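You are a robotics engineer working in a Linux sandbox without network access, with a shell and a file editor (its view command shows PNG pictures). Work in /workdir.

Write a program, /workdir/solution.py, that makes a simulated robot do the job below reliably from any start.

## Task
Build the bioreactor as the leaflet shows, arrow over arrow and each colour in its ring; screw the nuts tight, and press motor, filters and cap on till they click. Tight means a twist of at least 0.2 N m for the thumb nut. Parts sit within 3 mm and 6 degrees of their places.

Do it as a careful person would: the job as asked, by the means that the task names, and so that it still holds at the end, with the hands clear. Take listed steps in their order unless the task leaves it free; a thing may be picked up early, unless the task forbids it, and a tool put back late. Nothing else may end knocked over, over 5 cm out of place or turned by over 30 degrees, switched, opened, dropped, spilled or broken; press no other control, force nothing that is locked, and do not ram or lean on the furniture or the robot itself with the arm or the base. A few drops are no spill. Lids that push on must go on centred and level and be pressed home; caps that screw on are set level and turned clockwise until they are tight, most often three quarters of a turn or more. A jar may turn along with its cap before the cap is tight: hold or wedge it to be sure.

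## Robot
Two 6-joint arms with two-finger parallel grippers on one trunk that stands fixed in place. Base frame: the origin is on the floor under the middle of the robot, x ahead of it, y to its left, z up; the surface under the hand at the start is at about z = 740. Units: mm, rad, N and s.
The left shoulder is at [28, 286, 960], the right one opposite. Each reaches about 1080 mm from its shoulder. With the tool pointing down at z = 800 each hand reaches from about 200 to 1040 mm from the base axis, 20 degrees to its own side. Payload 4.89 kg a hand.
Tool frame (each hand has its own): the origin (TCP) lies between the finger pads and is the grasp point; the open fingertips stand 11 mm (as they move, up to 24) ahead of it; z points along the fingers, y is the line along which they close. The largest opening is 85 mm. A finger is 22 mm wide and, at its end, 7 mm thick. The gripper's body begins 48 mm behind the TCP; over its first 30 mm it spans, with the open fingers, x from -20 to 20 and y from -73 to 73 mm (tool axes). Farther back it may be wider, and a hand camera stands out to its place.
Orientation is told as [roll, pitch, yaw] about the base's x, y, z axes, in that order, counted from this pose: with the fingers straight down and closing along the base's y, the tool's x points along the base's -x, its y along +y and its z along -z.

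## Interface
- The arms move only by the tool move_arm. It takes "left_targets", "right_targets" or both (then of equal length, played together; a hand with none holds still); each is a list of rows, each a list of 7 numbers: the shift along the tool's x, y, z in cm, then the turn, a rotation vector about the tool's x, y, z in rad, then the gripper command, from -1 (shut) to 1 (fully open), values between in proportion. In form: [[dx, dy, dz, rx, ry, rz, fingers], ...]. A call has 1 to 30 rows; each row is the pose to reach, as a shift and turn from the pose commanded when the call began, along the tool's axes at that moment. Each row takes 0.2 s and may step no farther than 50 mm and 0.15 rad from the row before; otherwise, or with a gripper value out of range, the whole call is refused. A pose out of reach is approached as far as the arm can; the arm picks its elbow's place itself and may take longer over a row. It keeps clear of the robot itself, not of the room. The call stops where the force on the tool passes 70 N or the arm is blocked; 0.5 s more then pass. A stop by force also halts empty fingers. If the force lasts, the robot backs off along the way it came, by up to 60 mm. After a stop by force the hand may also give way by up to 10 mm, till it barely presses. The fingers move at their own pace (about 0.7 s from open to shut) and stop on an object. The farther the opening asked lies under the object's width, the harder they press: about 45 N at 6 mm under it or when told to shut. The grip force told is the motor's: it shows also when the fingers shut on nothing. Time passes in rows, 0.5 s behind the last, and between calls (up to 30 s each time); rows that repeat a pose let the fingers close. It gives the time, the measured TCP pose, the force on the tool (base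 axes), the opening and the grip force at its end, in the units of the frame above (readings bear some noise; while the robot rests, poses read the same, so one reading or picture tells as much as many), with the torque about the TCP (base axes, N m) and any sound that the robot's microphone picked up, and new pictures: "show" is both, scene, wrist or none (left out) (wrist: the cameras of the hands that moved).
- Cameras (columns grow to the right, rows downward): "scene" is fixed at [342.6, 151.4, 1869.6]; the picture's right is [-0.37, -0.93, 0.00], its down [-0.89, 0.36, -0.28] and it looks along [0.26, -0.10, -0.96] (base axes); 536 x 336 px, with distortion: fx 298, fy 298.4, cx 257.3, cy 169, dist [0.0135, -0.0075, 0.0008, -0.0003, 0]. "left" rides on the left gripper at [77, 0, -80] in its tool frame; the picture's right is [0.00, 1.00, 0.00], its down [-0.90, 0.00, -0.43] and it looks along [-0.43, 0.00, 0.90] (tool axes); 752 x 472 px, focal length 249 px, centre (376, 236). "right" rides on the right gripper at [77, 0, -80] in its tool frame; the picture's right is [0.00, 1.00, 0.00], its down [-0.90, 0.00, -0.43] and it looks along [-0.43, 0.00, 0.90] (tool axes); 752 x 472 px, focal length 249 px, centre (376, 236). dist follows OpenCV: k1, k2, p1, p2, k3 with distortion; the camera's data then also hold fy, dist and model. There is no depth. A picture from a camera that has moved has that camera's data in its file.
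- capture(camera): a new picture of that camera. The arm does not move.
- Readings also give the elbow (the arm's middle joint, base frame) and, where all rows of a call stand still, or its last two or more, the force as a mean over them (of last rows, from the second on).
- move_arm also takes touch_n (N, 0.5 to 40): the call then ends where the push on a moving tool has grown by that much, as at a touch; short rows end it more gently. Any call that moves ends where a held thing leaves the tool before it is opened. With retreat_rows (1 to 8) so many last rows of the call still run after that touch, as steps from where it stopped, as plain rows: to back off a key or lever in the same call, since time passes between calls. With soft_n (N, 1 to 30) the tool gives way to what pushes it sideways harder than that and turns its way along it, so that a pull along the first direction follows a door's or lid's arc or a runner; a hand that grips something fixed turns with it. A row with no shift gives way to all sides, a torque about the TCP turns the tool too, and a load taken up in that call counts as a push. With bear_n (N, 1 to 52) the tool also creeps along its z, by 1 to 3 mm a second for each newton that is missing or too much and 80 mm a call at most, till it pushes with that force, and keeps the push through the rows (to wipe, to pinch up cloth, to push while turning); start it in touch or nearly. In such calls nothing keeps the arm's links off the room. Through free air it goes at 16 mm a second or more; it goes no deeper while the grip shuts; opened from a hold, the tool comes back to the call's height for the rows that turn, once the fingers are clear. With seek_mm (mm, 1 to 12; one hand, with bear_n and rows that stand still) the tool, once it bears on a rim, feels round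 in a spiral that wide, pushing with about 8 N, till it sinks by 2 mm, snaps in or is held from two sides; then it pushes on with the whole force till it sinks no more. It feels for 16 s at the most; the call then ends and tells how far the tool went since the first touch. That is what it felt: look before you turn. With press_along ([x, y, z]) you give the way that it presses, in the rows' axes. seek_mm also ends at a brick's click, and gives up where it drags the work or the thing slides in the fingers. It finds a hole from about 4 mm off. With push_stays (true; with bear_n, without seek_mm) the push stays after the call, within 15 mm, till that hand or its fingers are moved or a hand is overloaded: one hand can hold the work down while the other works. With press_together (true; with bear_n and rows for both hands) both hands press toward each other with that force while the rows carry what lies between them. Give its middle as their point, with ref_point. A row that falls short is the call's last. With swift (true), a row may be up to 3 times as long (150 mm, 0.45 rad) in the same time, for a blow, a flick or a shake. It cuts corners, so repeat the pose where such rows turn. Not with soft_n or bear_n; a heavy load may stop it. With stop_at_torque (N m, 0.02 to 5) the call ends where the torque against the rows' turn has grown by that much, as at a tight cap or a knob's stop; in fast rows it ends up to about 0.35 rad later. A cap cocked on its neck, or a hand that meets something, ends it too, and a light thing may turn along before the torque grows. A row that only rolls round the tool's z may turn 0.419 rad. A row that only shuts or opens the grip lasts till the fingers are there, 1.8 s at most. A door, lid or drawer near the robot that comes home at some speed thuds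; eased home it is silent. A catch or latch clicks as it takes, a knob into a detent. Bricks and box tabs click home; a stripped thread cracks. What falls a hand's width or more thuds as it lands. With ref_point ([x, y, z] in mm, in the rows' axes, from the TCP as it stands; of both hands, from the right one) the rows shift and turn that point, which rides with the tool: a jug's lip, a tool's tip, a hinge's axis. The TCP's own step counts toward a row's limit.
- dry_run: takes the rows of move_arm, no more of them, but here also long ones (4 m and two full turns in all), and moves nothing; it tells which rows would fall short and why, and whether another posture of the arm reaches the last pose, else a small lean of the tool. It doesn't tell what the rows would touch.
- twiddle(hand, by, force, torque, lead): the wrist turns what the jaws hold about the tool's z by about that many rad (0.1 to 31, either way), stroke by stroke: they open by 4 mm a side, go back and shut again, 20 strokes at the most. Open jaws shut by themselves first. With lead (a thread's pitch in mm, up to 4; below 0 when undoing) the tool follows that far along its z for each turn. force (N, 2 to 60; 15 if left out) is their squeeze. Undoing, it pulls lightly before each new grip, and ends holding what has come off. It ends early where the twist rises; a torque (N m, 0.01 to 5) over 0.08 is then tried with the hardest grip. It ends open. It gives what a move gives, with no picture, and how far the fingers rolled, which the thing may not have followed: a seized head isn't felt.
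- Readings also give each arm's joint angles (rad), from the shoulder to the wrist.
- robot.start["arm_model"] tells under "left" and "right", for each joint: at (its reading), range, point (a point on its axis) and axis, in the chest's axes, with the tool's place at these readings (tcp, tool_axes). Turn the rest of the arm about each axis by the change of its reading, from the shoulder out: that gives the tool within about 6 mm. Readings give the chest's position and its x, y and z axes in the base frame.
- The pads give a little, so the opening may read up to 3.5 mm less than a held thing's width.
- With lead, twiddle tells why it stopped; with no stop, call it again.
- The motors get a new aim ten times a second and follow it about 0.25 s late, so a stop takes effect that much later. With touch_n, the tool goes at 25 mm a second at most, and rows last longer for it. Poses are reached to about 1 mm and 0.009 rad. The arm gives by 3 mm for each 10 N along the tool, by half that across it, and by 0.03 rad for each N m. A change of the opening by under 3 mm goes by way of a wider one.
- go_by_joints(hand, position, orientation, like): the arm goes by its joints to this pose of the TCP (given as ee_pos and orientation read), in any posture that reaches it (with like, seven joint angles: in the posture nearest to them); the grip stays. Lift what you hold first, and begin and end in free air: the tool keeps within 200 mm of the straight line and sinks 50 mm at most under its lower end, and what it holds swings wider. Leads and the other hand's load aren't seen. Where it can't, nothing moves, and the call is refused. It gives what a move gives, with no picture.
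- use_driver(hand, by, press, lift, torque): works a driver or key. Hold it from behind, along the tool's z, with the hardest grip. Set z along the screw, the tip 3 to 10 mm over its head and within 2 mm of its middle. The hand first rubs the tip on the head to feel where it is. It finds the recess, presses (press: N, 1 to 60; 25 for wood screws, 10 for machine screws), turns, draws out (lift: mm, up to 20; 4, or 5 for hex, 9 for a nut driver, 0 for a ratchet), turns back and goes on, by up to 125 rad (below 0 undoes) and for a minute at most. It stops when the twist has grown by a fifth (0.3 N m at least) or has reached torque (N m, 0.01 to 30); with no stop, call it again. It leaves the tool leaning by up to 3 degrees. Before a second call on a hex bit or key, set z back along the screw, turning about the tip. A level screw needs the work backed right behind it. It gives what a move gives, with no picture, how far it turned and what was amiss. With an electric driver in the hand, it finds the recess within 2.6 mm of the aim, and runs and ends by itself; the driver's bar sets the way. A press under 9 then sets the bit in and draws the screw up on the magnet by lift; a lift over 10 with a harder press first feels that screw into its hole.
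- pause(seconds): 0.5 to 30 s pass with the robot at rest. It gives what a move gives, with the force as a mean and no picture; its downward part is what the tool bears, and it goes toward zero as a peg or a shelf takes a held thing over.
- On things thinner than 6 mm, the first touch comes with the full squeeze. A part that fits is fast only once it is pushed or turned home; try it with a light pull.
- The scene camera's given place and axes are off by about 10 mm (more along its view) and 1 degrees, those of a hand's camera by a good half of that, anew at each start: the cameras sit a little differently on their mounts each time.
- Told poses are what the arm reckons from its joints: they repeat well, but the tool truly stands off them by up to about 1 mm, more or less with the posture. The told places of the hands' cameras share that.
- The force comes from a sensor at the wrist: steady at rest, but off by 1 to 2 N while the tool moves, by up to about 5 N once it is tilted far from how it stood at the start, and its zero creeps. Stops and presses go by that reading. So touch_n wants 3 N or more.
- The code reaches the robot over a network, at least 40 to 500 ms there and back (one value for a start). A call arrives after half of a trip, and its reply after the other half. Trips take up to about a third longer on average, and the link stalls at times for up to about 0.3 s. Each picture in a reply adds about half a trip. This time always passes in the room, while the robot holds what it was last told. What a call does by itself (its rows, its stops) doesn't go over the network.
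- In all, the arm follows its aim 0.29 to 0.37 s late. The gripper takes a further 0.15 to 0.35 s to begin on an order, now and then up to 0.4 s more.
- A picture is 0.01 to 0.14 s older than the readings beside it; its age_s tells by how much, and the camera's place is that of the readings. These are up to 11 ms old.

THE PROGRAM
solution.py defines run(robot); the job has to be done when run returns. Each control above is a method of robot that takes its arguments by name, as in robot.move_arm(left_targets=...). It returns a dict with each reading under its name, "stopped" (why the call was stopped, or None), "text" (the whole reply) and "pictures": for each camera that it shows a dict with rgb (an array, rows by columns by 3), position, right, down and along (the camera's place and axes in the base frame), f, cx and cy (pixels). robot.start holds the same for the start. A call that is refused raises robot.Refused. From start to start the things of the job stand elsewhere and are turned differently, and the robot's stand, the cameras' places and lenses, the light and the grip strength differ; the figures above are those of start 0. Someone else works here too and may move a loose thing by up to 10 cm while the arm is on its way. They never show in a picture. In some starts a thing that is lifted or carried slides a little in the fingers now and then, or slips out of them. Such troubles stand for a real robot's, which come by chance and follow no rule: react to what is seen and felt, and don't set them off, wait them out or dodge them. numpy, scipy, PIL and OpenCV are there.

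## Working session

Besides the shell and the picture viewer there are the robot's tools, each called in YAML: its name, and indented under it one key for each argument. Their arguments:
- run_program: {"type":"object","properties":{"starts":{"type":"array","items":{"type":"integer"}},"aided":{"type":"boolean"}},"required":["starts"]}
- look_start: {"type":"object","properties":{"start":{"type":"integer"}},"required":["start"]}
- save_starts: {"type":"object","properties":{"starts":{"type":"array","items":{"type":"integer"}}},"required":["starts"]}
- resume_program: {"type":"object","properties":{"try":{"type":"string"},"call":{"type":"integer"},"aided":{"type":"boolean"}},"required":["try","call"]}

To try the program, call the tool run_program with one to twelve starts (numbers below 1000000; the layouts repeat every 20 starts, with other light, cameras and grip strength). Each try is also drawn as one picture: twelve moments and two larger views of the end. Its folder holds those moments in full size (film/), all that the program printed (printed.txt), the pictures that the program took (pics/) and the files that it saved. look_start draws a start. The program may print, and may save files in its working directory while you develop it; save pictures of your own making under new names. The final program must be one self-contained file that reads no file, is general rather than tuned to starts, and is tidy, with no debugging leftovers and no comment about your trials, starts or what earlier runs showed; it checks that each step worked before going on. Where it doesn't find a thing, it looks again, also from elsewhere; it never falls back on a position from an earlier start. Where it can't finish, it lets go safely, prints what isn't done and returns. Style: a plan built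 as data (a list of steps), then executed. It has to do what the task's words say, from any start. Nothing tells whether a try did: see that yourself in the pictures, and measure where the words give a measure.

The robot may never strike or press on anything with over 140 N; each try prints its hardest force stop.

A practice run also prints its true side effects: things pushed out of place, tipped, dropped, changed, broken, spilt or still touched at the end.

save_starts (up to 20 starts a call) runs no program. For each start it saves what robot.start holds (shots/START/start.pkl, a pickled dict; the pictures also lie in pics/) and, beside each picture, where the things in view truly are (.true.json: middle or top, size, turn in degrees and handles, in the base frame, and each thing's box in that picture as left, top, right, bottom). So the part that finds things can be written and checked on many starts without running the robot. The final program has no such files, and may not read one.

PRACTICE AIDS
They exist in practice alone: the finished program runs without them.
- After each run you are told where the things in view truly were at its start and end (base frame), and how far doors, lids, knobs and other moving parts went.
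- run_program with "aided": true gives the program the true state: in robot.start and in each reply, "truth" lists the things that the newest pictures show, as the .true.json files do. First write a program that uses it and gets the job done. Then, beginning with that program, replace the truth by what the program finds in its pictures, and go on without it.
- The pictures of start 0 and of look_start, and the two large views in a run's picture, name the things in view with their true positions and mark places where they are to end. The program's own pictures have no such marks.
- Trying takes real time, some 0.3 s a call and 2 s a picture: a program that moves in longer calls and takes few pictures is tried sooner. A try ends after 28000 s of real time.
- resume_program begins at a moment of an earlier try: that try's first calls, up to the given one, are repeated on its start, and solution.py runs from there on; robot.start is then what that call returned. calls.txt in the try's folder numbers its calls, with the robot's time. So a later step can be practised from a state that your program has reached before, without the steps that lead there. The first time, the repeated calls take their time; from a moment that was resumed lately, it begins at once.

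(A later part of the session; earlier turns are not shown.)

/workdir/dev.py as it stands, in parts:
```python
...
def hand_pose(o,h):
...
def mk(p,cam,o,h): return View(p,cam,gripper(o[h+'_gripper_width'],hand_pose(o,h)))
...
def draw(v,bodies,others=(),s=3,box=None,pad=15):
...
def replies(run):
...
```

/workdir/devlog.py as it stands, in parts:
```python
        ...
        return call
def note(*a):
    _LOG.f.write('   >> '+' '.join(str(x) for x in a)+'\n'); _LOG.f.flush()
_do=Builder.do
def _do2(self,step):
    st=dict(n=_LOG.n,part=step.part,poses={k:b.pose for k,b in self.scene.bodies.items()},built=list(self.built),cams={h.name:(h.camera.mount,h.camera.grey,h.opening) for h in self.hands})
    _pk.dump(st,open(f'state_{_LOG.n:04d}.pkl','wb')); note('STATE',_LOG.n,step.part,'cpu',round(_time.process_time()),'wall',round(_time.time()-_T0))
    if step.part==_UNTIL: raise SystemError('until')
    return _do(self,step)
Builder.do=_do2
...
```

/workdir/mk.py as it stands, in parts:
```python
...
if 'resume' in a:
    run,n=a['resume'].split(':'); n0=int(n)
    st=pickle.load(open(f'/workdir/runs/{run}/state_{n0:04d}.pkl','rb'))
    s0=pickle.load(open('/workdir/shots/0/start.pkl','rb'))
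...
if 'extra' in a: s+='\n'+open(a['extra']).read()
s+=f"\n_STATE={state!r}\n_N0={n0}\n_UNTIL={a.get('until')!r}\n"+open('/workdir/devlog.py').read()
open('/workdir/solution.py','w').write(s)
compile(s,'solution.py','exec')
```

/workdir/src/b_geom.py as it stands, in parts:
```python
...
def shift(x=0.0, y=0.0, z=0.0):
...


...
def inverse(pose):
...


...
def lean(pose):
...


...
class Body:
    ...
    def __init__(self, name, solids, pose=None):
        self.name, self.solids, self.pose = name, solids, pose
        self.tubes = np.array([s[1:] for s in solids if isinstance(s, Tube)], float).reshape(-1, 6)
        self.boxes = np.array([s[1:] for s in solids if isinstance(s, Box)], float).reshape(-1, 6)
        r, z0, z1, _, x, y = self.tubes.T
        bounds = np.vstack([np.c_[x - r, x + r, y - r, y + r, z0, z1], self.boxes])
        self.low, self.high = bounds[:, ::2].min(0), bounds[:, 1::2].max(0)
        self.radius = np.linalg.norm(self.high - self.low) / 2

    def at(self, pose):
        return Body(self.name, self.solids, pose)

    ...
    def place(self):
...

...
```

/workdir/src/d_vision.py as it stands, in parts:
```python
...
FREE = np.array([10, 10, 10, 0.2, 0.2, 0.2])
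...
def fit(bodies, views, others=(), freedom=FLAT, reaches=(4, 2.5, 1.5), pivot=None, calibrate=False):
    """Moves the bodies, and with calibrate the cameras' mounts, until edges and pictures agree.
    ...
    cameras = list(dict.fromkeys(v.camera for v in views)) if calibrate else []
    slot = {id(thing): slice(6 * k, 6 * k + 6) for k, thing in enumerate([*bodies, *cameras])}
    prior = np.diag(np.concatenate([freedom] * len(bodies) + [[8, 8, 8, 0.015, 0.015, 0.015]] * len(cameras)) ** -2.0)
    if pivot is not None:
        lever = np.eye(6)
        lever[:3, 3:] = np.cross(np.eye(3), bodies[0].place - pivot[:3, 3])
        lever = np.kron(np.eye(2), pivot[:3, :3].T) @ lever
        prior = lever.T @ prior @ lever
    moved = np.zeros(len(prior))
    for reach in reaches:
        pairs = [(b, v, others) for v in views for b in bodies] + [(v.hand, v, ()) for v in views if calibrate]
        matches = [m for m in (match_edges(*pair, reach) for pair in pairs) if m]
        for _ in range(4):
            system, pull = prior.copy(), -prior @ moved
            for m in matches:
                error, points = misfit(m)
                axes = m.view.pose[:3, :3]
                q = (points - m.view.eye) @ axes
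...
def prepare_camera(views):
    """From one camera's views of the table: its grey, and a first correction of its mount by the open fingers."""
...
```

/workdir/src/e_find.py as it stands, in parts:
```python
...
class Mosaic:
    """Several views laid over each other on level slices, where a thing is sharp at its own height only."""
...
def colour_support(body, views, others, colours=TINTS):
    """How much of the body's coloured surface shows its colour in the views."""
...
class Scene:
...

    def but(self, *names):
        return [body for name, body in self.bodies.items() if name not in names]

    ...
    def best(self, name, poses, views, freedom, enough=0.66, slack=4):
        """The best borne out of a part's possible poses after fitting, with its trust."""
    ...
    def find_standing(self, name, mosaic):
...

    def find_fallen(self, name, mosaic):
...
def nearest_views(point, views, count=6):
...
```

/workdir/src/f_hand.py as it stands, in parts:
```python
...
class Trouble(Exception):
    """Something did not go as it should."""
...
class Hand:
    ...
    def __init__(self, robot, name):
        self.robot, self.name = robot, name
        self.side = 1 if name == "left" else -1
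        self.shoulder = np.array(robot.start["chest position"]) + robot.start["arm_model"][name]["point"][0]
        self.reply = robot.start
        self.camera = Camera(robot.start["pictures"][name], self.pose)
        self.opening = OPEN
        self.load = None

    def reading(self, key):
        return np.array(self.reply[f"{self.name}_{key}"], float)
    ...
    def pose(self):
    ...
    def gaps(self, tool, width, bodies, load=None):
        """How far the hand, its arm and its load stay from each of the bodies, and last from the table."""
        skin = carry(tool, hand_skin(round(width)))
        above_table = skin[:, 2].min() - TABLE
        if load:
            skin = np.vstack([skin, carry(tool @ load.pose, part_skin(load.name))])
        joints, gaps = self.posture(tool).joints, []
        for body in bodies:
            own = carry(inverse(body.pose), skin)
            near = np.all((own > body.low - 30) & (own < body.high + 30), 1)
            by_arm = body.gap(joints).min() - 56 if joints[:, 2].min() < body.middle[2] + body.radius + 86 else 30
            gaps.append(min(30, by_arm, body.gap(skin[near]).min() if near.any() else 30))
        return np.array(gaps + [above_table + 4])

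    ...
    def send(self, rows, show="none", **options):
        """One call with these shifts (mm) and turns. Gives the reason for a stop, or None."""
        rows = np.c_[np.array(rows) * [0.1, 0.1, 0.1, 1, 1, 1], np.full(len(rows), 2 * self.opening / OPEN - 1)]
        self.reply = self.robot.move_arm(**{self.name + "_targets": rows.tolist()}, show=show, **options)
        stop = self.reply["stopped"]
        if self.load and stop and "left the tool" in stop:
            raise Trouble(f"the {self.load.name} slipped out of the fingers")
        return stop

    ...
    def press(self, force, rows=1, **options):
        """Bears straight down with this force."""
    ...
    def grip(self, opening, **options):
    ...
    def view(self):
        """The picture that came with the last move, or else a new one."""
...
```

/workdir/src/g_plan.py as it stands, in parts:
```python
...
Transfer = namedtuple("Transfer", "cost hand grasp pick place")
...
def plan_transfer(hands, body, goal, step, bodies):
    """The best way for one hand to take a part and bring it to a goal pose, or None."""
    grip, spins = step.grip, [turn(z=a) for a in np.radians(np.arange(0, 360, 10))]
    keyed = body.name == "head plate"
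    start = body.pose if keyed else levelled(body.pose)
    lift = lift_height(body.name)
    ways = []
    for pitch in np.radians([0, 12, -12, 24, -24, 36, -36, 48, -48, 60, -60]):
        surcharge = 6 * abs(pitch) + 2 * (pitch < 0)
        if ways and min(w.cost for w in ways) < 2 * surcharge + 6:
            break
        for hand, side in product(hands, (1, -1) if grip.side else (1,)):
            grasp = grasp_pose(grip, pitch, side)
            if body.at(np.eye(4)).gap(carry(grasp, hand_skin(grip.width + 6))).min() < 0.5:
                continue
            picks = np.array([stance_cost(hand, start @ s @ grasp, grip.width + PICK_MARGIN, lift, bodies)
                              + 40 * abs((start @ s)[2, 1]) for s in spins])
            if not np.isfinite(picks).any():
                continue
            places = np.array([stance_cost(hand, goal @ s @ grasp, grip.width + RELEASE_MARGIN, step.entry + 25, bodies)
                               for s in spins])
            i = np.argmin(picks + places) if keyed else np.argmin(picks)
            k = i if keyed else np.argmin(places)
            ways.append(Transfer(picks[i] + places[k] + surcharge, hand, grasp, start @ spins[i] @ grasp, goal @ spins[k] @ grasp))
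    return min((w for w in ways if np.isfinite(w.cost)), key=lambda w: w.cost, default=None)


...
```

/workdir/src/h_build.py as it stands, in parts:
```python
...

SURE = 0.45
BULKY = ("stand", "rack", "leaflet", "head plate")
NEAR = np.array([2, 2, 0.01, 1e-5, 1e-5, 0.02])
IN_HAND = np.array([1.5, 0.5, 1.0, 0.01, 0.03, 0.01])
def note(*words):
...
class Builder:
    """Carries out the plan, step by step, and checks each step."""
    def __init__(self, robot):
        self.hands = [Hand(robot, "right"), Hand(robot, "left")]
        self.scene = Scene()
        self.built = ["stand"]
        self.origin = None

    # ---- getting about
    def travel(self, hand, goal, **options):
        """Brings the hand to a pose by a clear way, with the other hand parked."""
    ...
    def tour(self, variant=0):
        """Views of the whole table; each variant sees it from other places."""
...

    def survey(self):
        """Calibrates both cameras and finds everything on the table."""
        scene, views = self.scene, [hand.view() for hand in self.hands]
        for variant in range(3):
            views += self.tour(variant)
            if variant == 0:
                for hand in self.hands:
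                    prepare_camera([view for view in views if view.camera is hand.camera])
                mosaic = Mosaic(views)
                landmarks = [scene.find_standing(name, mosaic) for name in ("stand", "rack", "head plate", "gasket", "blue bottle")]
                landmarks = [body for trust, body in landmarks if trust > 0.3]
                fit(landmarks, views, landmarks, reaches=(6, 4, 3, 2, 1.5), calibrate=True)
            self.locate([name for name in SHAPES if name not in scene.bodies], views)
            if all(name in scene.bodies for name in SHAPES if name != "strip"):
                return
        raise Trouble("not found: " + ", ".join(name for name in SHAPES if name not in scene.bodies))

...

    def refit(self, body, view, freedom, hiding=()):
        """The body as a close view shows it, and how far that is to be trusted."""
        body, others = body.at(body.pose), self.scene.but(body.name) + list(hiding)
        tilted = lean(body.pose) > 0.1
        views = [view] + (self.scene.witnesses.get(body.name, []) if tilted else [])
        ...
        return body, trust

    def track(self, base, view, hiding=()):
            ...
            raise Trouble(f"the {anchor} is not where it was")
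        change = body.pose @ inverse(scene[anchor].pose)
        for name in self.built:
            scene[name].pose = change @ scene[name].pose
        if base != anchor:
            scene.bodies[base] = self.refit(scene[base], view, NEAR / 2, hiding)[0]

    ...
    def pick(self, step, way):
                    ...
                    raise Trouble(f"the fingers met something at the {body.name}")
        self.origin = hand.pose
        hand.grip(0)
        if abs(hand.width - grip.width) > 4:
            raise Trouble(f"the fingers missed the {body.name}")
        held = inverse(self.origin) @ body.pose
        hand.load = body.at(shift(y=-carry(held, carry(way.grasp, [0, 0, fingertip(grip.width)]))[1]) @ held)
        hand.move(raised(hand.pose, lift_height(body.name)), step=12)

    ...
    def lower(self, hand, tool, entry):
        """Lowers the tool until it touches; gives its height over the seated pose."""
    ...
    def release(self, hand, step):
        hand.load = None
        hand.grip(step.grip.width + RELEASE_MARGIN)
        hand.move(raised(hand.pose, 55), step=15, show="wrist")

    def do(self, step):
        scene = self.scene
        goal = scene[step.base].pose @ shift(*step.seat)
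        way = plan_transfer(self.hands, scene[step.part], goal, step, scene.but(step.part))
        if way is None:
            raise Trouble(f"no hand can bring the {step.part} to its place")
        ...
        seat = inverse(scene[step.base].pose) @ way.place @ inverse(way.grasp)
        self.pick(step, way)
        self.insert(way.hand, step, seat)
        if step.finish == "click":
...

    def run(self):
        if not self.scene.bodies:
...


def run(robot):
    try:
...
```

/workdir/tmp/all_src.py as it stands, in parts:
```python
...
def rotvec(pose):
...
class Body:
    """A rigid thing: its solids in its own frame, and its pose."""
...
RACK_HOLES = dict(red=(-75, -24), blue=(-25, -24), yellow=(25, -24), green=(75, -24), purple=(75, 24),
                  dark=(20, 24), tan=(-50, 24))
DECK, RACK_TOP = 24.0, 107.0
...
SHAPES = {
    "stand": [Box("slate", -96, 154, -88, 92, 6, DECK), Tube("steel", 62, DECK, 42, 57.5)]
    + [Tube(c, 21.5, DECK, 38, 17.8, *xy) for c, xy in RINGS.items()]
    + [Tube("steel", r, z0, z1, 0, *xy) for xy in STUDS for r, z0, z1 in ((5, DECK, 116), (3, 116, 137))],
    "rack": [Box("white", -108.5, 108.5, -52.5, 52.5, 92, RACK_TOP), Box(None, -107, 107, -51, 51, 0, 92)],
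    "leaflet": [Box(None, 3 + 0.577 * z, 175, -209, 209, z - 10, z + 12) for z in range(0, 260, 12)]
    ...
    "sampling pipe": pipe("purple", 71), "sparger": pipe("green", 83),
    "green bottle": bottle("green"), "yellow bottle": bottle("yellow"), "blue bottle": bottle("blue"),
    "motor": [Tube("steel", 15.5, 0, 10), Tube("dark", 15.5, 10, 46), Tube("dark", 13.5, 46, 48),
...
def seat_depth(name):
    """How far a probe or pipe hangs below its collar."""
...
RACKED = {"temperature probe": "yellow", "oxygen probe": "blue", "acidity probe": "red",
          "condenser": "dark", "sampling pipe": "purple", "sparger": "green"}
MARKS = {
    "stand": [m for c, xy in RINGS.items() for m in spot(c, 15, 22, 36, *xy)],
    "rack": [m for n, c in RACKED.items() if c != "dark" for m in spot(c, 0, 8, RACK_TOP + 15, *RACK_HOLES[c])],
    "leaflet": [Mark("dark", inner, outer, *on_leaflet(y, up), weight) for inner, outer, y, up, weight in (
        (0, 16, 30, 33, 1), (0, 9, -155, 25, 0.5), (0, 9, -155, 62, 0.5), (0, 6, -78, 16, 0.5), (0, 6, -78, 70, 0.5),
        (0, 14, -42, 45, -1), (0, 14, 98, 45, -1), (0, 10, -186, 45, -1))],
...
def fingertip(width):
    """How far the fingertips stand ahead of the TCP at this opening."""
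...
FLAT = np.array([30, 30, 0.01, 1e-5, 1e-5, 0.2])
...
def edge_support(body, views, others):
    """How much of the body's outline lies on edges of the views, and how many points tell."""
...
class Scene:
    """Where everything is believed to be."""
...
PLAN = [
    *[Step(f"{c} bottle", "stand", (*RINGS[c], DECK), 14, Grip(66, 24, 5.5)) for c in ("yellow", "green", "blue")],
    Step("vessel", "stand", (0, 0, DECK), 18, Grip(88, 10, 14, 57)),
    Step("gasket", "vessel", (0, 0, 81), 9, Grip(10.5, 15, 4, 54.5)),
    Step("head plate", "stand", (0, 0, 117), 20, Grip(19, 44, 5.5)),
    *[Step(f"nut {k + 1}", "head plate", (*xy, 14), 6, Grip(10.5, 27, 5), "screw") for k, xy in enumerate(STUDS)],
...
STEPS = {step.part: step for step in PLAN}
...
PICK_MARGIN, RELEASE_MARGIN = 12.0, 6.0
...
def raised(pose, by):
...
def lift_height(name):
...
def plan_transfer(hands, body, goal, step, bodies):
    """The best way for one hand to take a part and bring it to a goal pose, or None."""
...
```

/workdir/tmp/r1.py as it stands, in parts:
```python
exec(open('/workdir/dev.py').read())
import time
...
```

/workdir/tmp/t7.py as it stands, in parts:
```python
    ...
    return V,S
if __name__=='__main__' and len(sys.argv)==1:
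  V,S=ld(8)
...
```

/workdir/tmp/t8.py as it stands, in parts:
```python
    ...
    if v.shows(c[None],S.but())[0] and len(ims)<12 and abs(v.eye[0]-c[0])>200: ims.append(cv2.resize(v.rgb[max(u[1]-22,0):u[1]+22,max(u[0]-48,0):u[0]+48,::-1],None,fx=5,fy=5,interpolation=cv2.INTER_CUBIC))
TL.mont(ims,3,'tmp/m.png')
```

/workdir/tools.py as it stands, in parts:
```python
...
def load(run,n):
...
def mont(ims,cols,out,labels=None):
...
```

```bash
cd /workdir && python3 - <<'EOF'
def sub(p,a,b,c=1):
    s=open(p).read(); assert a in s,(p,a); open(p,'w').write(s.replace(a,b) if c==0 else s.replace(a,b,c))
sub('src/b_geom.py','''        self.radius = np.linalg.norm(self.high - self.low) / 2
''','''        self.radius = np.linalg.norm(self.high - self.low) / 2
        self.round = not len(self.boxes) and not self.tubes[:, 4:].any()
''')
sub('src/d_vision.py','''    moved = np.zeros(len(prior))
''','''    for body in bodies:
        spin = np.r_[0, 0, 0, 1e4 * body.round * body.pose[:3, 2]]
        prior[slot[id(body)], slot[id(body)]] += np.outer(spin, spin)
    moved = np.zeros(len(prior))
''')
sub('src/f_hand.py','''        self.load = None

    def reading''','''        self.load, self.load_width = None, 0.0

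    def reading''')
sub('src/f_hand.py','''        if self.load and stop and "left the tool" in stop:
            raise Trouble(f"the {self.load.name} slipped out of the fingers")
''','''        if self.load and ("left the tool" in (stop or "") or self.width < self.load_width - 3):
            lost, self.load = self.load, None
            raise Trouble(f"the {lost.name} slipped out of the fingers")
''')
s=open('src/h_build.py').read()
a=s.index('    def survey(self):'); b=s.index('    def refit(')
s=s[:a]+'''    def calibrate(self, views):
        """Finds how both cameras sit on the hands, from the fingers and from things that both of them see."""
        for hand in self.hands:
            prepare_camera([view for view in views if view.camera is hand.camera])
        mosaic = Mosaic(views)
        landmarks = [self.scene.find_standing(name, mosaic) for name in ("stand", "rack", "head plate", "gasket", "blue bottle")]
        landmarks = [body for trust, body in landmarks if trust > 0.3]
        fit(landmarks, views, landmarks, reaches=(6, 4, 3, 2, 1.5), calibrate=True)

    def survey(self):
        """Finds everything on the table, anew or for the first time; looks again from elsewhere for what is missing."""
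        scene, views = self.scene, [hand.view() for hand in self.hands]
        stand = scene.bodies.get("stand")
        for variant in range(3):
            views += self.tour(variant)
            if variant == 0 and stand is None:
                self.calibrate(views)
            elif variant == 0:
                self.confirm(views)
            self.locate([name for name in SHAPES if name not in scene.bodies], views)
            missing = [name for name in SHAPES if name not in scene.bodies and name != "strip"]
            if not missing:
                break
        if stand and "stand" in scene.bodies:
            self.move_assembly(scene["stand"].pose @ inverse(stand.pose), but="stand")
        if missing:
            raise Trouble("not found: " + ", ".join(missing))

    def confirm(self, views):
        """Keeps the loose things that the views show where they were, and forgets the others."""
        scene = self.scene
        for body in scene.but(*self.built[1:]):
            freedom = FREE / 4 if lean(body.pose) > 0.1 else NEAR
            trust, found = scene.best(body.name, [body.pose], views, freedom, slack=np.inf)
            note("confirm", body.name, round(trust, 2), found and (found.place - body.place).round(1))
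            del scene.bodies[body.name]
            if trust > SURE:
                scene.add(found, views)

    def locate(self, names, views):
        """Searches the views for these things, wherever and however they lie."""
        scene, plain, masked = self.scene, Mosaic(views), None
        for name in names:
            found = [(0.0, None)]
            if name in STEPS and STEPS[name].base in self.built:
                found.append(scene.best(name, [self.goal(STEPS[name])], views, NEAR, slack=np.inf))
            if name in RACKED and "rack" in scene.bodies:
                hole = scene["rack"].pose @ shift(*RACK_HOLES[RACKED[name]], RACK_TOP - seat_depth(name))
                trust, body = scene.best(name, [hole], views, NEAR, slack=np.inf)
                found.append((trust + 0.15, body))
            elif name in BULKY:
                found.append(scene.find_standing(name, plain))
            elif name in MARKS:
                masked = masked or Mosaic(views, [body for body in scene.but(name) if body.name in BULKY])
                found.append(scene.find_standing(name, masked))
            if max(trust for trust, _ in found) < SURE + 0.1 and name in STEPS and name != "vessel":
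                found.append(scene.find_fallen(name, plain))
            trust, body = max(found, key=lambda entry: entry[0])
            note("locate", name, [round(t, 2) for t, _ in found[1:]], body and body.place.round(1), body and round(np.degrees(lean(body.pose))))
            if trust > SURE:
                scene.add(body, views)
        if all(name in names and name in scene.bodies for name in ("air filter", "exhaust filter")):
            poses = [scene["air filter"].pose, scene["exhaust filter"].pose]
            poses.sort(key=lambda pose: -colour_support(scene["air filter"].at(pose), views, scene.but("exhaust filter"), ["green"]))
            scene["air filter"].pose, scene["exhaust filter"].pose = poses

    def goal(self, step):
        return self.scene[step.base].pose @ shift(*step.seat)

    def move_assembly(self, change, but=None):
        for name in self.built:
            if name != but:
                self.scene[name].pose = change @ self.scene[name].pose

'''+s[b:]
s=s.replace('''        change = body.pose @ inverse(scene[anchor].pose)
        for name in self.built:
            scene[name].pose = change @ scene[name].pose
''','''        self.move_assembly(body.pose @ inverse(scene[anchor].pose))
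''')
s=s.replace('''        self.origin = hand.pose
        hand.grip(0)
''','''        self.origin, held = body.pose, inverse(hand.pose) @ body.pose
        hand.grip(0)
''').replace('''        held = inverse(self.origin) @ body.pose
''','''        hand.load_width = hand.width
''')
s=s.replace("        self.origin = None\n","        self.busy, self.origin = self.hands[0], None\n")
s=s.replace('''        goal = scene[step.base].pose @ shift(*step.seat)
        way = plan_transfer(self.hands, scene[step.part], goal, step, scene.but(step.part))
''','''        way = plan_transfer(self.hands, scene[step.part], self.goal(step), step, scene.but(step.part))
''').replace('''        self.pick(step, way)
''','''        self.busy = way.hand
        self.pick(step, way)
''')
a=s.index('    def run(self):'); b=s.index('def run(robot)')
s=s[:a]+'''    def let_go(self, step):
        """Puts what the hand still holds back where it was taken, and lifts the hand clear."""
        hand = self.busy
        if hand.load:
            tool, lift = self.origin @ inverse(hand.load.pose), lift_height(step.part)
            self.travel(hand, raised(tool, lift))
            if self.lower(hand, tool, lift - 15) > 5:
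                hand.press(8, seek_mm=4)
            self.scene[step.part].pose = hand.pose @ hand.load.pose
        self.release(hand, step)

    def run(self):
        self.survey()
        for step in PLAN:
            for attempt in range(ATTEMPTS):
                if step.part in self.built:
                    break
                try:
                    self.do(step)
                except Trouble as trouble:
                    print(f"{step.part}: {trouble}")
                    self.let_go(step)
                    if attempt == ATTEMPTS - 1:
                        raise
                    self.survey()


'''+s[b:]
s=s.replace("SURE = 0.45\n","SURE = 0.45\nATTEMPTS = 4\n")
s=s.replace("hand.grip(step.grip.width + RELEASE_MARGIN)","hand.grip(max(hand.opening, hand.width + RELEASE_MARGIN, step.grip.width + RELEASE_MARGIN))")
s=s.replace("hand.grip(max(hand.opening, hand.width + RELEASE_MARGIN, step.grip.width + RELEASE_MARGIN))","hand.grip(max(hand.width, step.grip.width) + RELEASE_MARGIN if hand.opening < hand.width - 1 or hand.width < 1 else hand.opening)")
open('src/h_build.py','w').write(s)
sub('src/e_find.py','''    def but(self''','''    def add(self, body, views):
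        self.bodies[body.name], self.witnesses[body.name] = body, nearest_views(body.middle, views, 4)

    def but(self''')
# dev wrapper: skip the first survey on a resume, and save a state before each survey
s=open('devlog.py').read()
s=s.replace('''def _do2(self,step):
    st=dict(n=_LOG.n,part=step.part,''','''def _save(self,part):
    st=dict(n=_LOG.n,part=part,''').replace('''note('STATE',_LOG.n,step.part,''','''note('STATE',_LOG.n,part,''').replace('''    if step.part==_UNTIL: raise SystemError('until')
''','''_survey=Builder.survey
def _survey2(self):
    if _STATE and _LOG.n==_N0 and not _RESURVEY: return
    if self.scene.bodies: _save(self,'survey')
    return _survey(self)
Builder.survey=_survey2
def _do2(self,step):
    _save(self,step.part)
    if step.part==_UNTIL: raise SystemError('until')
''').replace("def note(*a):","def print(*a): note('PRINT',*a); __builtins__['print'](*a) if isinstance(__builtins__,dict) else __builtins__.print(*a)\ndef note(*a):")
open('devlog.py','w').write(s)
s=open('mk.py').read()
s=s.replace("_UNTIL={a.get('until')!r}\\n","_UNTIL={a.get('until')!r}\\n_RESURVEY={'resurvey' in a or (state is not None and st['part']=='survey')}\\n")
s=s.replace("run,n=a['resume'].split(':'); n0=int(n)\n    st=pickle.load(open(f'/workdir/runs/{run}/state_{n0:04d}.pkl','rb'))","run,n=a['resume'].split(':'); n0=int(n)\n    st=pickle.load(open(f'/workdir/runs/{run}/state_{int(a.get(\"state\",n0)):04d}.pkl','rb'))")
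open('mk.py','w').write(s)
EOF
python3 mk.py resume=010_start0:68 state=62 resurvey=1 until="nut 2"
```

```text
(no output)
```

resume_program:
  try: "010_start0"
  call: 68

```text
start 0: the program ran to its end; ended at 349 s after 43 calls; force stops 0; side effects: none; picture: runs/011_start0/film.png
truly, at the start (base frame, mm): bioreactor stand middle [707.0, -42.0, 809.0], turned 12.0 degrees; base bottle middle [532.0, -232.0, 776.0], turned 20.0 degrees; antifoam bottle middle [661.0, -438.0, 776.0], turned 104.0 degrees; glucose bottle middle [696.0, -542.0, 776.0], turned 49.0 degrees; culture vessel middle [558.0, 380.0, 785.0], turned 147.0 degrees; vessel gasket middle [582.0, 165.0, 746.0], turned -102.0 degrees; head plate middle [759.0, 352.0, 753.0], turned -86.0 degrees; acidity probe middle [760.0, -240.0, 827.0], turned -89.0 degrees; oxygen probe middle [761.0, -290.0, 827.0], turned -89.0 degrees; temperature probe middle [762.0, -340.0, 827.0], turned -89.0 degrees; gas sparger middle [763.0, -390.0, 820.0], turned -89.0 degrees; sampling pipe middle [811.0, -389.0, 826.0], turned -89.0 degrees; exhaust condenser middle [810.0, -334.0, 869.0], turned -89.0 degrees; stirrer shaft middle [498.0, -301.0, 804.0], turned 167.0 degrees; thumb nut middle [473.0, 236.0, 748.0], turned 176.0 degrees; thumb nut middle [488.0, -86.0, 748.0], turned -98.0 degrees
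truly, at the end (base frame, mm): bioreactor stand middle [707.0, -42.0, 809.0], turned 12.0 degrees; base bottle middle [811.0, -70.0, 800.0], turned -62.0 degrees; antifoam bottle middle [801.0, -23.0, 800.0], turned 149.0 degrees; glucose bottle middle [791.0, 24.0, 800.0], turned 159.0 degrees; culture vessel middle [678.0, -51.0, 809.0], turned 101.0 degrees; head plate middle [677.0, -51.0, 870.0], turned 12.0 degrees; acidity probe middle [760.0, -240.0, 827.0], turned -89.0 degrees; oxygen probe middle [761.0, -290.0, 827.0], turned -89.0 degrees; temperature probe middle [762.0, -340.0, 827.0], turned -89.0 degrees; gas sparger middle [763.0, -390.0, 820.0], turned -89.0 degrees; sampling pipe middle [811.0, -389.0, 826.0], turned -89.0 degrees; exhaust condenser middle [810.0, -334.0, 869.0], turned -89.0 degrees; stirrer shaft middle [498.0, -301.0, 804.0], turned 167.0 degrees; thumb nut middle [609.0, -28.0, 873.0], turned 60.0 degrees; thumb nut middle [488.0, -86.0, 748.0], turned -98.0 degrees; thumb nut middle [508.0, 10.0, 748.0], turned -113.0 degrees
^^
  File "solution.py", line 1283, in screw
    hand.twist(-room(1), 0.4, nut[:3, 3])
    ~~~~~~~~~~^^^^^^^^^^^^^^^^^^^^^^^^^^^
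  File "solution.py", line 869, in twist
    return self.send([[0, 0, 0, *(a * axis)] for a in turns], **options)
           ~~~~~~~~~^^^^^^^^^^^^^^^^^^^^^^^^^^^^^^^^^^^^^^^^^^^^^^^^^^^^
  File "solution.py", line 834, in send
    rows = np.c_[np.array(rows) * [0.1, 0.1, 0.1, 1, 1, 1], np.full(len(rows), 2 * self.opening / OPEN - 1)]
                 ~~~~~~~~~~~~~~~^~~~~~~~~~~~~~~~~~~~~~~~~~
ValueError: operands could not be broadcast together with shapes (0,) (6,)
```

```bash
cd /workdir && cut -c1-270 runs/011_start0/calls.log | grep -v '^#\(69\|7[0-9]\|8[01]\) ' | sed 's/stopped in row//'
```

```text
   >> STATE 68 survey cpu 1 wall 0
#82 l show=wrist n=15 [-8.08,14.95,-0.05,0,0,-1.57,1.0] -> t=266.3 p=[601.2,299.9,1040.0] o=[0.0,0.004,1.569] F=[-1.6,-0.6,0.1] T=[0.06,-0.23,0.0] w=85.3 g=0.0
#83 l show=wrist n=13 [-18.0,8.15,-0.07,0,0,1.39,1.0] -> t=269.7 p=[520.0,480.1,1040.3] o=[0.0,0.0,0.173] F=[0.0,-0.4,-0.5] T=[0.05,-0.01,0.0] w=85.3 g=0.1
   >> confirm stand 0.74 [0.4 0.  0. ]
   >> confirm rack 0.79 [-0.3  0.9  0. ]
   >> confirm leaflet 0.62 [-0.2  0.2  0. ]
   >> confirm head plate 0.11 [-0.3 -1.  -0. ]
   >> confirm strip 0.79 [-0.1  0.2 -0. ]
   >> confirm stirrer 0.71 [0.3 0.1 0. ]
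   >> confirm temperature probe 0.72 [ 0.3  0.  -0. ]
   >> confirm oxygen probe 0.55 [ 0.1  0.3 -0. ]
   >> confirm acidity probe 0.68 [-0.1  0.1 -0. ]
   >> confirm condenser 0.57 [-0.   0.2  0. ]
   >> confirm sampling pipe 0.56 [ 0.3 -0.1  0. ]
   >> confirm sparger 0.46 [-0.3  0.2 -0. ]
   >> confirm motor 0.8 [-0.1  0.2  0. ]
   >> confirm nut 1 0.88 [ 0.2 -0.2 -0. ]
   >> confirm nut 2 0.95 [ 0.   0.4 -0. ]
   >> confirm nut 3 0.89 [0.2 0.2 0. ]
   >> confirm cap 0.65 [-0.   0.2  0. ]
   >> confirm exhaust filter 0.82 [0.1 0.1 0. ]
   >> confirm air filter 0.77 [0.2 0.2 0. ]
   >> locate head plate [np.float64(0.22), np.float64(0.74)] [745.7 279.5 740. ] 0
   >> STATE 83 head plate cpu 5 wall 66
   >> step head plate left 1.0 pitch 0
#84 l show=wrist n=16 [-18.78,-23.64,22.08,0,0,0.35,0.32] -> t=277.2 p=[745.9,280.2,818.9] o=[0.005,0.004,-0.175] F=[-0.3,-0.5,0.3] T=[0.06,-0.02,0.0] w=55.9 g=0.0
   >>   refit head plate 0.59 [-0.09  0.48 -0.  ] 1.0466
#85 l show=wrist touch_n=5 n=9 [0.01,-0.05,4.29,0,0,0,0.32] -> t=279.8 p=[745.4,280.1,776.0] o=[-0.005,-0.002,-0.175] F=[-0.6,0.4,-0.1] T=[-0.07,-0.07,0.0] w=55.9 g=0.1
   >>   refit head plate 0.5 [-0.34  0.59 -0.  ] 1.0471
#86 l  n=1 [0,0,0,0,0,0,-1.0] -> t=282.1 p=[745.2,280.1,776.1] o=[-0.005,-0.002,-0.175] F=[-0.8,-0.2,1.3] T=[-0.28,0.19,-0.08] w=44.0 g=44.8
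#87 l  n=3 [0,-0.01,-2.5,0,0,0,-1.0] -> t=283.4 p=[744.8,279.9,801.0] o=[-0.005,-0.002,-0.175] F=[0.3,0.0,-4.2] T=[-0.02,0.05,-0.02] w=44.0 g=44.7
#88 l show=wrist n=20 [0.76,-33.66,-12.63,0,-0.01,-1.43,-1.0] -> t=288.2 p=[678.5,-49.9,928.9] o=[-0.003,0.0,1.255] F=[-0.2,0.6,-4.3] T=[-0.1,-0.01,-0.01] w=44.0 g=44.8
   >>   in hand 0.3 [-0.08 -0.05  1.03] [ 0.005 -0.025 -0.   ]
   >>   refit stand 0.51 [ 1.41  0.69 -0.  ] 0.0036
#89 l show=wrist n=2 [-0.18,-0.11,0.79,0,0.02,-0.01,-1.0] -> t=289.5 p=[680.3,-48.3,920.8] o=[-0.002,0.018,1.266] F=[-0.5,-0.6,-3.9] T=[0.07,-0.08,0.01] w=44.0 g=44.0
   >>   in hand 0.56 [0.28 0.   2.24] [ 0.003 -0.011  0.004]
   >>   refit stand 0.46 [ 0.15 -0.21 -0.  ] 0.0
#90 l touch_n=5 n=19 [-0.06,-0.01,2.84,-0.01,0.02,0,-1.0] -> t=291.5 p=[680.1,-48.3,915.3] o=[0.002,0.037,1.267] F=[-1.5,-1.0,-3.0] T=[0.07,-0.01,0.0] w=44.0 g=44.6 STOP= 7 (left hand): the force on the tool changed by as much as was asked
   >>   lowered [-0.42 -0.07 19.05]
#91 l bear_n=8 press_along=[-0.04 -0.    1.  ] seek_mm=3 n=1 [0,0,0,0,0,0,-1.0] -> t=299.5 p=[678.0,-50.0,897.4] o=[0.002,0.023,1.262] F=[0.4,-0.8,-2.6] T=[0.09,0.01,-0.01] w=44.0 g=45.0 STOP= 1 (left hand): it sank and bears again, or is held from two sid
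   >>   sought [-2.52 -1.77  1.15]
#92 l  n=1 [0,0,0,0,0,0,0.18] -> t=300.8 p=[678.0,-49.9,897.4] o=[0.0,0.023,1.262] F=[0.1,-0.3,-0.1] T=[0.02,0.03,-0.02] w=50.5 g=0.0
#93 l show=wrist n=6 [0.13,0,-5.5,0,0,0,0.18] -> t=302.8 p=[678.1,-50.1,952.1] o=[0.002,0.023,1.262] F=[-0.7,0.7,-0.7] T=[-0.11,-0.1,-0.02] w=50.5 g=0.1
   >>   refit stand 0.62 [-0.78 -0.74 -0.  ] 0.0037
   >>   refit head plate 0.67 [-1.47 -0.38 -0.  ] -0.0074
   >> STATE 93 nut 1 cpu 6 wall 131
   >> step nut 1 left 1.8 pitch 0
#94 l show=wrist n=19 [-21.36,28.16,13.53,-0.01,-0.02,1.43,-0.08] -> t=308.2 p=[473.6,235.7,811.7] o=[-0.005,0.002,-0.168] F=[-0.2,-0.1,0.4] T=[0.01,-0.02,0.0] w=39.7 g=0.1
   >>   refit nut 1 0.87 [-0.25 -0.14 -0.  ] -0.1745
#95 l show=wrist touch_n=5 n=9 [0.03,0.03,4.17,-0.01,0,0,-0.08] -> t=310.8 p=[473.5,235.7,770.6] o=[0.003,-0.002,-0.175] F=[-0.5,-0.4,0.0] T=[0.07,-0.05,0.0] w=39.7 g=0.0
   >>   refit nut 1 0.84 [ 0.07 -0.31  0.  ] -0.1745
#96 l  n=1 [0,0,0,0,0,0,-1.0] -> t=312.4 p=[473.5,235.7,770.6] o=[0.003,-0.002,-0.175] F=[0.0,-0.1,0.1] T=[0.02,0.0,0.0] w=26.7 g=45.2
#97 l  n=3 [0,0.01,-2.5,0,0,0,-1.0] -> t=313.7 p=[472.9,235.9,795.2] o=[0.003,-0.002,-0.175] F=[0.1,-0.3,-0.9] T=[0.04,0.03,-0.02] w=26.7 g=45.1
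#98 l show=wrist n=15 [-18.06,-23.59,-12.87,0,0,0.32,-1.0] -> t=317.4 p=[610.0,-27.8,923.8] o=[0.004,-0.004,-0.492] F=[0.1,0.5,-0.3] T=[-0.08,0.03,0.0] w=25.9 g=44.7
   >>   in hand 0.91 [-0.18 -0.03  0.02] [ 0.    -0.006 -0.   ]
   >>   refit head plate 0.71 [ 0.12 -0.45 -0.  ] 0.0023
#99 l show=wrist n=2 [0.01,-0.12,0.92,0,0.01,0,-1.0] -> t=318.6 p=[609.3,-29.5,914.5] o=[0.002,0.005,-0.492] F=[0.2,-0.1,0.0] T=[-0.01,0.05,0.01] w=25.9 g=44.7
   >>   in hand 0.87 [-0.05 -0.03  0.05] [ 0.001 -0.003 -0.   ]
   >>   refit head plate 0.72 [-0.08 -0.22 -0.  ] -0.0032
#100 l touch_n=5 n=11 [0.02,0.07,1.6,0,0,0,-1.0] -> t=321.7 p=[609.3,-27.8,899.2] o=[0.002,0.005,-0.492] F=[0.3,0.4,0.4] T=[-0.06,0.07,0.01] w=25.9 g=44.6
   >>   lowered [-0.07  0.93 -2.46]
#101 l  n=1 [0,0,0,0,0,0,-0.44] -> t=323.2 p=[609.3,-27.8,899.1] o=[0.002,0.005,-0.484] F=[-0.2,0.2,-0.7] T=[-0.04,-0.02,0.02] w=25.9 g=11.1
#102 l stop_at_torque=0.1 bear_n=3 n=8 [0,0,0,0,0,2.9,-0.44] -> t=325.8 p=[610.0,-27.9,895.3] o=[-0.007,-0.002,2.894] F=[0.0,0.0,4.2] T=[-0.01,-0.05,0.01] w=25.9 g=12.2
#103 l  n=1 [0,0,0,0,0,0,-0.2] -> t=327.5 p=[609.9,-27.9,895.3] o=[-0.007,-0.002,2.89] F=[0.3,-0.4,0.7] T=[0.04,0.05,-0.01] w=33.5 g=0.1
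#104 l  n=15 [0,0,0,0,0,-5.8,-0.2] -> t=331.4 p=[610.1,-27.8,893.9] o=[-0.002,-0.01,2.416] F=[-0.3,-0.3,-0.8] T=[0.03,-0.05,-0.02] w=33.5 g=0.1
#105 l  n=1 [0,0,0,0,0,0,-0.44] -> t=332.7 p=[610.0,-27.8,893.7] o=[0.0,-0.01,2.416] F=[-0.1,-0.1,0.1] T=[0.01,-0.01,-0.03] w=26.5 g=13.3
#106 l stop_at_torque=0.1 bear_n=3 n=15 [0,0,0,0,0,5.8,-0.44] -> t=336.9 p=[609.5,-27.9,893.2] o=[-0.007,-0.007,2.886] F=[0.1,0.0,3.1] T=[0.04,-0.09,0.0] w=25.9 g=12.4
#107 l  n=1 [0,0,0,0,0,0,-0.2] -> t=338.3 p=[609.4,-28.0,892.0] o=[-0.007,-0.007,2.895] F=[0.3,-0.2,0.5] T=[0.02,0.06,0.0] w=33.5 g=0.2
#108 l  n=15 [0,0,0,0,0,-5.8,-0.2] -> t=342.1 p=[609.5,-27.8,892.0] o=[0.0,-0.012,2.412] F=[-0.5,0.3,-0.2] T=[-0.05,-0.06,-0.01] w=33.5 g=0.1
#109 l  n=1 [0,0,0,0,0,0,-0.44] -> t=343.4 p=[609.5,-27.8,891.9] o=[0.0,-0.012,2.41] F=[0.2,-0.1,-0.3] T=[0.0,0.03,-0.01] w=26.5 g=12.6
#110 l stop_at_torque=0.1 bear_n=3 n=15 [0,0,0,0,0,5.8,-0.44] -> t=347.7 p=[609.3,-28.6,891.2] o=[-0.009,-0.002,2.888] F=[1.2,-0.6,2.5] T=[-0.07,0.04,-0.01] w=25.9 g=11.7
#111 l  n=1 [0,0,0,0,0,0,-0.2] -> t=349.0 p=[609.4,-28.5,890.3] o=[-0.008,-0.011,2.897] F=[-0.2,0.1,-0.2] T=[-0.03,-0.02,-0.01] w=33.5 g=0.1
   >> Traceback (most recent call last):
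  File "solution.py", line 1416, in run
    try: _run(_LOG)
         ~~~~^^^^^^
  File "solution.py", line 1349, in run
    Builder(robot).run()
    ~~~~~~~~~~~~~~~~~~^^
  File "solution.py", line 1338, in run
    self.do(step)
    ~~~~~~~^^^^^^
  File "solution.py", line 1398, in _do2
    return _do(self,step)
  File "solution.py", line 1309, in do
    self.screw(way.hand, step)
    ~~~~~~~~~~^^^^^^^^^^^^^^^^
  File "solution.py", line 1283, in screw
    hand.twist(-room(1), 0.4, nut[:3, 3])
    ~~~~~~~~~~^^^^^^^^^^^^^^^^^^^^^^^^^^^
  File "solution.py", line 869, in twist
    return self.send([[0, 0, 0, *(a * axis)] for a in turns], **options)
           ~~~~~~~~~^^^^^^^^^^^^^^^^^^^^^^^^^^^^^^^^^^^^^^^^^^^^^^^^^^^^
  File "solution.py", line 834, in send
    rows = np.c_[np.array(rows) * [0.1, 0.1, 0.1, 1, 1, 1], np.full(len(rows), 2 * self.opening / OPEN - 1)]
                 ~~~~~~~~~~~~~~~^~~~~~~~~~~~~~~~~~~~~~~~~~
ValueError: operands could not be broadcast together with shapes (0,) (6,) 

   >> PRINT ^^
  File "solution.py", line 1283, in screw
    hand.twist(-room(1), 0.4, nut[:3, 3])
    ~~~~~~~~~~^^^^^^^^^^^^^^^^^^^^^^^^^^^
  File "solution.py", line 869, in twist
    return self.send([[0, 0, 0, *(a * axis)] for a in turns], **options)
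           ~~~~~~~~~^^^^^^^^^^^^^^^^^^^^^^^^^^^^^^^^^^^^^^^^^^^^^^^^^^^^
  File "solution.py", line 834, in send
    rows = np.c_[np.array(rows) * [0.1, 0.1, 0.1, 1, 1, 1], np.full(len(rows), 2 * self.opening / OPEN - 1)]
                 ~~~~~~~~~~~~~~~^~~~~~~~~~~~~~~~~~~~~~~~~~
ValueError: operands could not be broadcast together with shapes (0,) (6,) 

   >> END wall 224
```

```bash
cd /workdir && ls runs/008_start0 | head -30; cat runs/008_start0/printed.txt | tail -32 | cut -c1-420
```

```text
calls.log
calls.txt
film
film.png
pics
printed.txt
solution.py
```

```bash
cd /workdir && cat >> dev.py <<'EOF'
def state(run,n):
    st=pickle.load(open(f'/workdir/runs/{run}/state_{n:04d}.pkl','rb'))
    S=Scene(); S.bodies={k:Body(k,SHAPES[k],np.array(p)) for k,p in st['poses'].items()}
    class C: pass
    cams={}
    for h,(m,g,_) in st['cams'].items():
        c=C(); c.mount=m; c.grey=g; cams[h]=c
    return S,cams
def viewof(R,n,cams):
    o=[r for r in R if r[0]==n][0][3]; h=[c for c in o['pictures'] if c!='scene'][0]
    return mk(o['pictures'][h],cams[h],o,h)
def poseof(R,n,h): return hand_pose([r for r in R if r[0]==n][0][3],h)
EOF
cat > tmp/v1.py <<'EOF'
exec(open('/workdir/dev.py').read())
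R=replies('011_start0'); S,cams=state('011_start0',83)
v85=viewof(R,85,cams); v88=viewof(R,88,cams); v93=viewof(R,93,cams); v99=viewof(R,99,cams)
P=S['head plate']
held=P.at(poseof(R,88,'left')@inverse(poseof(R,86,'left'))@P.pose)
S2,_=state('011_start0',93)
ims=[draw(v85,[P],s=1.6,box=(150,60,600,400)),draw(v88,[held,S['stand']],[held,S['stand']],s=1.6,box=(150,60,600,400)),draw(v93,[S2['head plate']],s=1.6,box=(150,60,600,400)),draw(v99,[S2['head plate']],s=1.6,box=(150,60,600,400))]
TL.mont(ims,2,'tmp/m.png')
EOF
python3 tmp/v1.py
```

```text
(no output)
```

View /workdir/tmp/m.png

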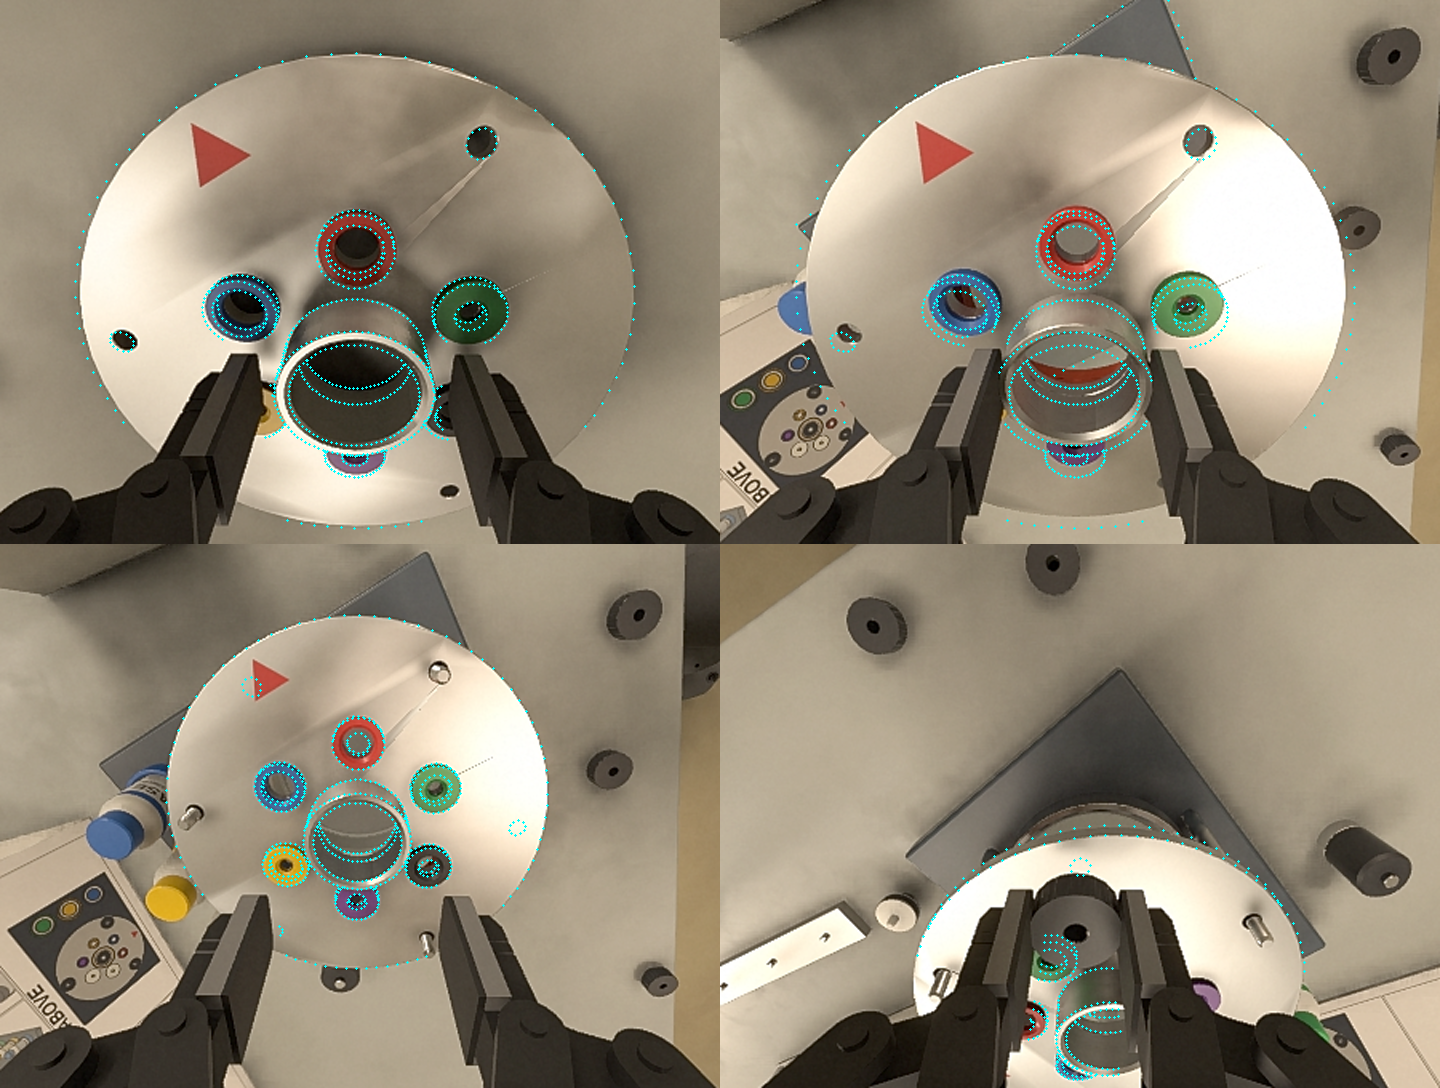

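```bash
cd /workdir && cat > tmp/sub.py <<'EOF'
def sub(p,a,b,c=1):
    p='/workdir/src/'+p if '/' not in p and p[1]=='_' else p
    s=open(p).read(); assert a in s,(p,a); open(p,'w').write(s.replace(a,b) if c==0 else s.replace(a,b,c))
def between(p,a,b,new):
    p='/workdir/src/'+p
    s=open(p).read(); i=s.index(a); j=s.index(b,i) if b else len(s); open(p,'w').write(s[:i]+new+s[j:])
EOF
python3 - <<'EOF'
exec(open('tmp/sub.py').read())
sub('g_plan.py','''            ways.append(Transfer(picks[i] + places[k] + surcharge, hand, grasp, start @ spins[i] @ grasp, goal @ spins[k] @ grasp))
''','''            ways.append(Transfer(picks[i] + places[k] + surcharge, hand, spins[i] @ grasp if keyed else grasp,
                                 start @ spins[i] @ grasp, goal @ spins[k] @ grasp))
''')
sub('g_plan.py','keyed = body.name == "head plate"','keyed = not body.round')
EOF
cat > tmp/v2.py <<'EOF'
exec(open('/workdir/dev.py').read())
import time
def probe(run,st,part,h,npick,nviews,prior=np.array([3,0.5,3,0.02,0.1,0.02])):
    R=replies(run); S,cams=state(run,st); step=STEPS[part]
    v=viewof(R,npick,cams); P=S[part].at(S[part].pose)
    fit([P],[v],S.but(part),FLAT,(5,3,2,1.5))
    load=inverse(v.hand.pose)@P.pose
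    print(part,'pick support',round(edge_support(P,[v],S.but(part))[0],2))
    for n in [npick]+nviews:
        v=viewof(R,n,cams); T=v.hand.pose; pivot=T@shift(z=fingertip(step.grip.width)-step.grip.depth)
        b=P.at(T@load); print(' view',n,'H0',round(edge_support(b,[v],S.but(part))[0],2))
        for dz in (0,3,6):
            b=P.at(pivot@shift(z=dz)@inverse(pivot)@T@load); t=time.time()
            fit([b],[v],S.but(part),prior,(5,3,2,1.5),pivot)
            c=inverse(pivot)@b.pose@inverse(T@load)@pivot
            print('    ',dz,round(edge_support(b,[v],S.but(part))[0],2),c[:3,3],1000*rotvec(c),round(time.time()-t,2))
if __name__=='__main__':
    probe('011_start0',83,'head plate','left',85,[88,89])
    probe('010_start0',13,'yellow bottle','right',16,[19,20])
    probe('010_start0',41,'vessel','left',44,[47,48])
    probe('011_start0',93,'nut 1','left',95,[98,99])
EOF
python3 tmp/v2.py
```

```text
head plate pick support 0.57
 view 85 H0 0.57
     0 0.66 [-0.43 -0.03  1.07] [-0.51  0.31 -0.89] 0.04
     3 0.66 [-0.43 -0.03  1.09] [-0.45  0.08 -0.96] 0.04
     6 0.38 [-0.44  0.02  5.76] [-4.06 31.52  0.6 ] 0.04
 view 88 H0 0.3
     0 0.44 [0.12 0.09 1.47] [ 38.71 -31.98  -4.68] 0.04
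     3 0.72 [-0.35 -0.2   4.66] [5.45 1.86 2.81] 0.04
     6 0.72 [-0.35 -0.21  4.67] [5.4 1.8 2.8] 0.04
 view 89 H0 0.3
     0 0.43 [-0.02  0.04  1.62] [ 32.47 -28.45  -4.44] 0.04
     3 0.71 [-0.35 -0.19  4.64] [6.08 2.01 2.9 ] 0.04
     6 0.7 [-0.35 -0.2   4.66] [5.63 1.66 2.84] 0.04
yellow bottle pick support 0.59
 view 16 H0 0.59
     0 0.64 [ 0.09  0.06 -0.27] [-2.86 38.75 -0.06] 0.01
     3 0.7 [ 1.94  0.29 -2.06] [  3.18 -14.16  -0.01] 0.01
     6 0.45 [1.62 0.22 3.  ] [ 0.01  5.61 -0.05] 0.01
 view 19 H0 0.62
     0 0.63 [ 1.47  0.27 -1.4 ] [  2.78 -16.92  -0.01] 0.01
     3 0.61 [ 1.23  0.28 -1.01] [  3.62 -15.38  -0.01] 0.01
     6 0.63 [ 1.37  0.26 -1.03] [  1.72 -16.33  -0.06] 0.01
 view 20 H0 0.63
     0 0.69 [ 2.05  0.23 -2.41] [ -0.59 -19.97  -0.02] 0.01
     3 0.69 [ 1.83  0.26 -2.03] [  0.06 -18.23   0.03] 0.01
     6 0.53 [1.97 0.37 4.43] [0.13 3.8  0.02] 0.01
vessel pick support 0.64
 view 44 H0 0.64
     0 0.67 [-0.1  -0.08  0.39] [-1.71 -1.34 -0.  ] 0.01
     3 0.75 [-0.29 -0.28  1.16] [-2.25  0.45  0.  ] 0.01
     6 0.53 [-0.3  -0.22  5.42] [ 3.97 -0.04 -0.01] 0.01
 view 47 H0 0.39
     0 0.42 [-0.01  0.36  0.35] [ 9.21 -0.59  0.02] 0.01
     3 0.56 [0.21 0.04 2.5 ] [-14.19   8.12  -0.  ] 0.01
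     6 0.67 [-0.4  -0.15  4.28] [-21.    13.11  -0.06] 0.01
 view 48 H0 0.37
     0 0.45 [-0.04  0.21  0.19] [ 5.37 -7.3  -0.01] 0.01
     3 0.48 [-0.03  0.05  2.61] [-2.98 -4.83 -0.  ] 0.01
     6 0.71 [-0.32 -0.06  3.98] [-23.09   8.99  -0.  ] 0.01
nut 1 pick support 0.84
 view 95 H0 0.84
     0 0.85 [ 0.42 -0.01 -0.52] [1.75 3.64 0.01] 0.01
     3 0.84 [ 0.31 -0.01 -0.39] [2.26 2.08 0.01] 0.01
     6 0.28 [ 0.47 -0.06  8.74] [ -0.2  -75.13  -0.54] 0.01
 view 98 H0 0.9
     0 0.9 [-0.27 -0.    0.11] [ 0.32 -9.11 -0.02] 0.01
     3 0.9 [-0.41 -0.    0.29] [  0.23 -11.18  -0.04] 0.01
     6 0.25 [ 1.6  -0.03  7.45] [ -0.28 -33.98  -0.19] 0.01
 view 99 H0 0.88
     0 0.88 [-0.24 -0.03  0.06] [  2.66 -10.78  -0.04] 0.01
     3 0.88 [-0.39 -0.03  0.24] [  2.4  -13.07  -0.06] 0.01
     6 0.25 [ 1.55 -0.03  7.51] [ -0.09 -35.15  -0.13] 0.01
```

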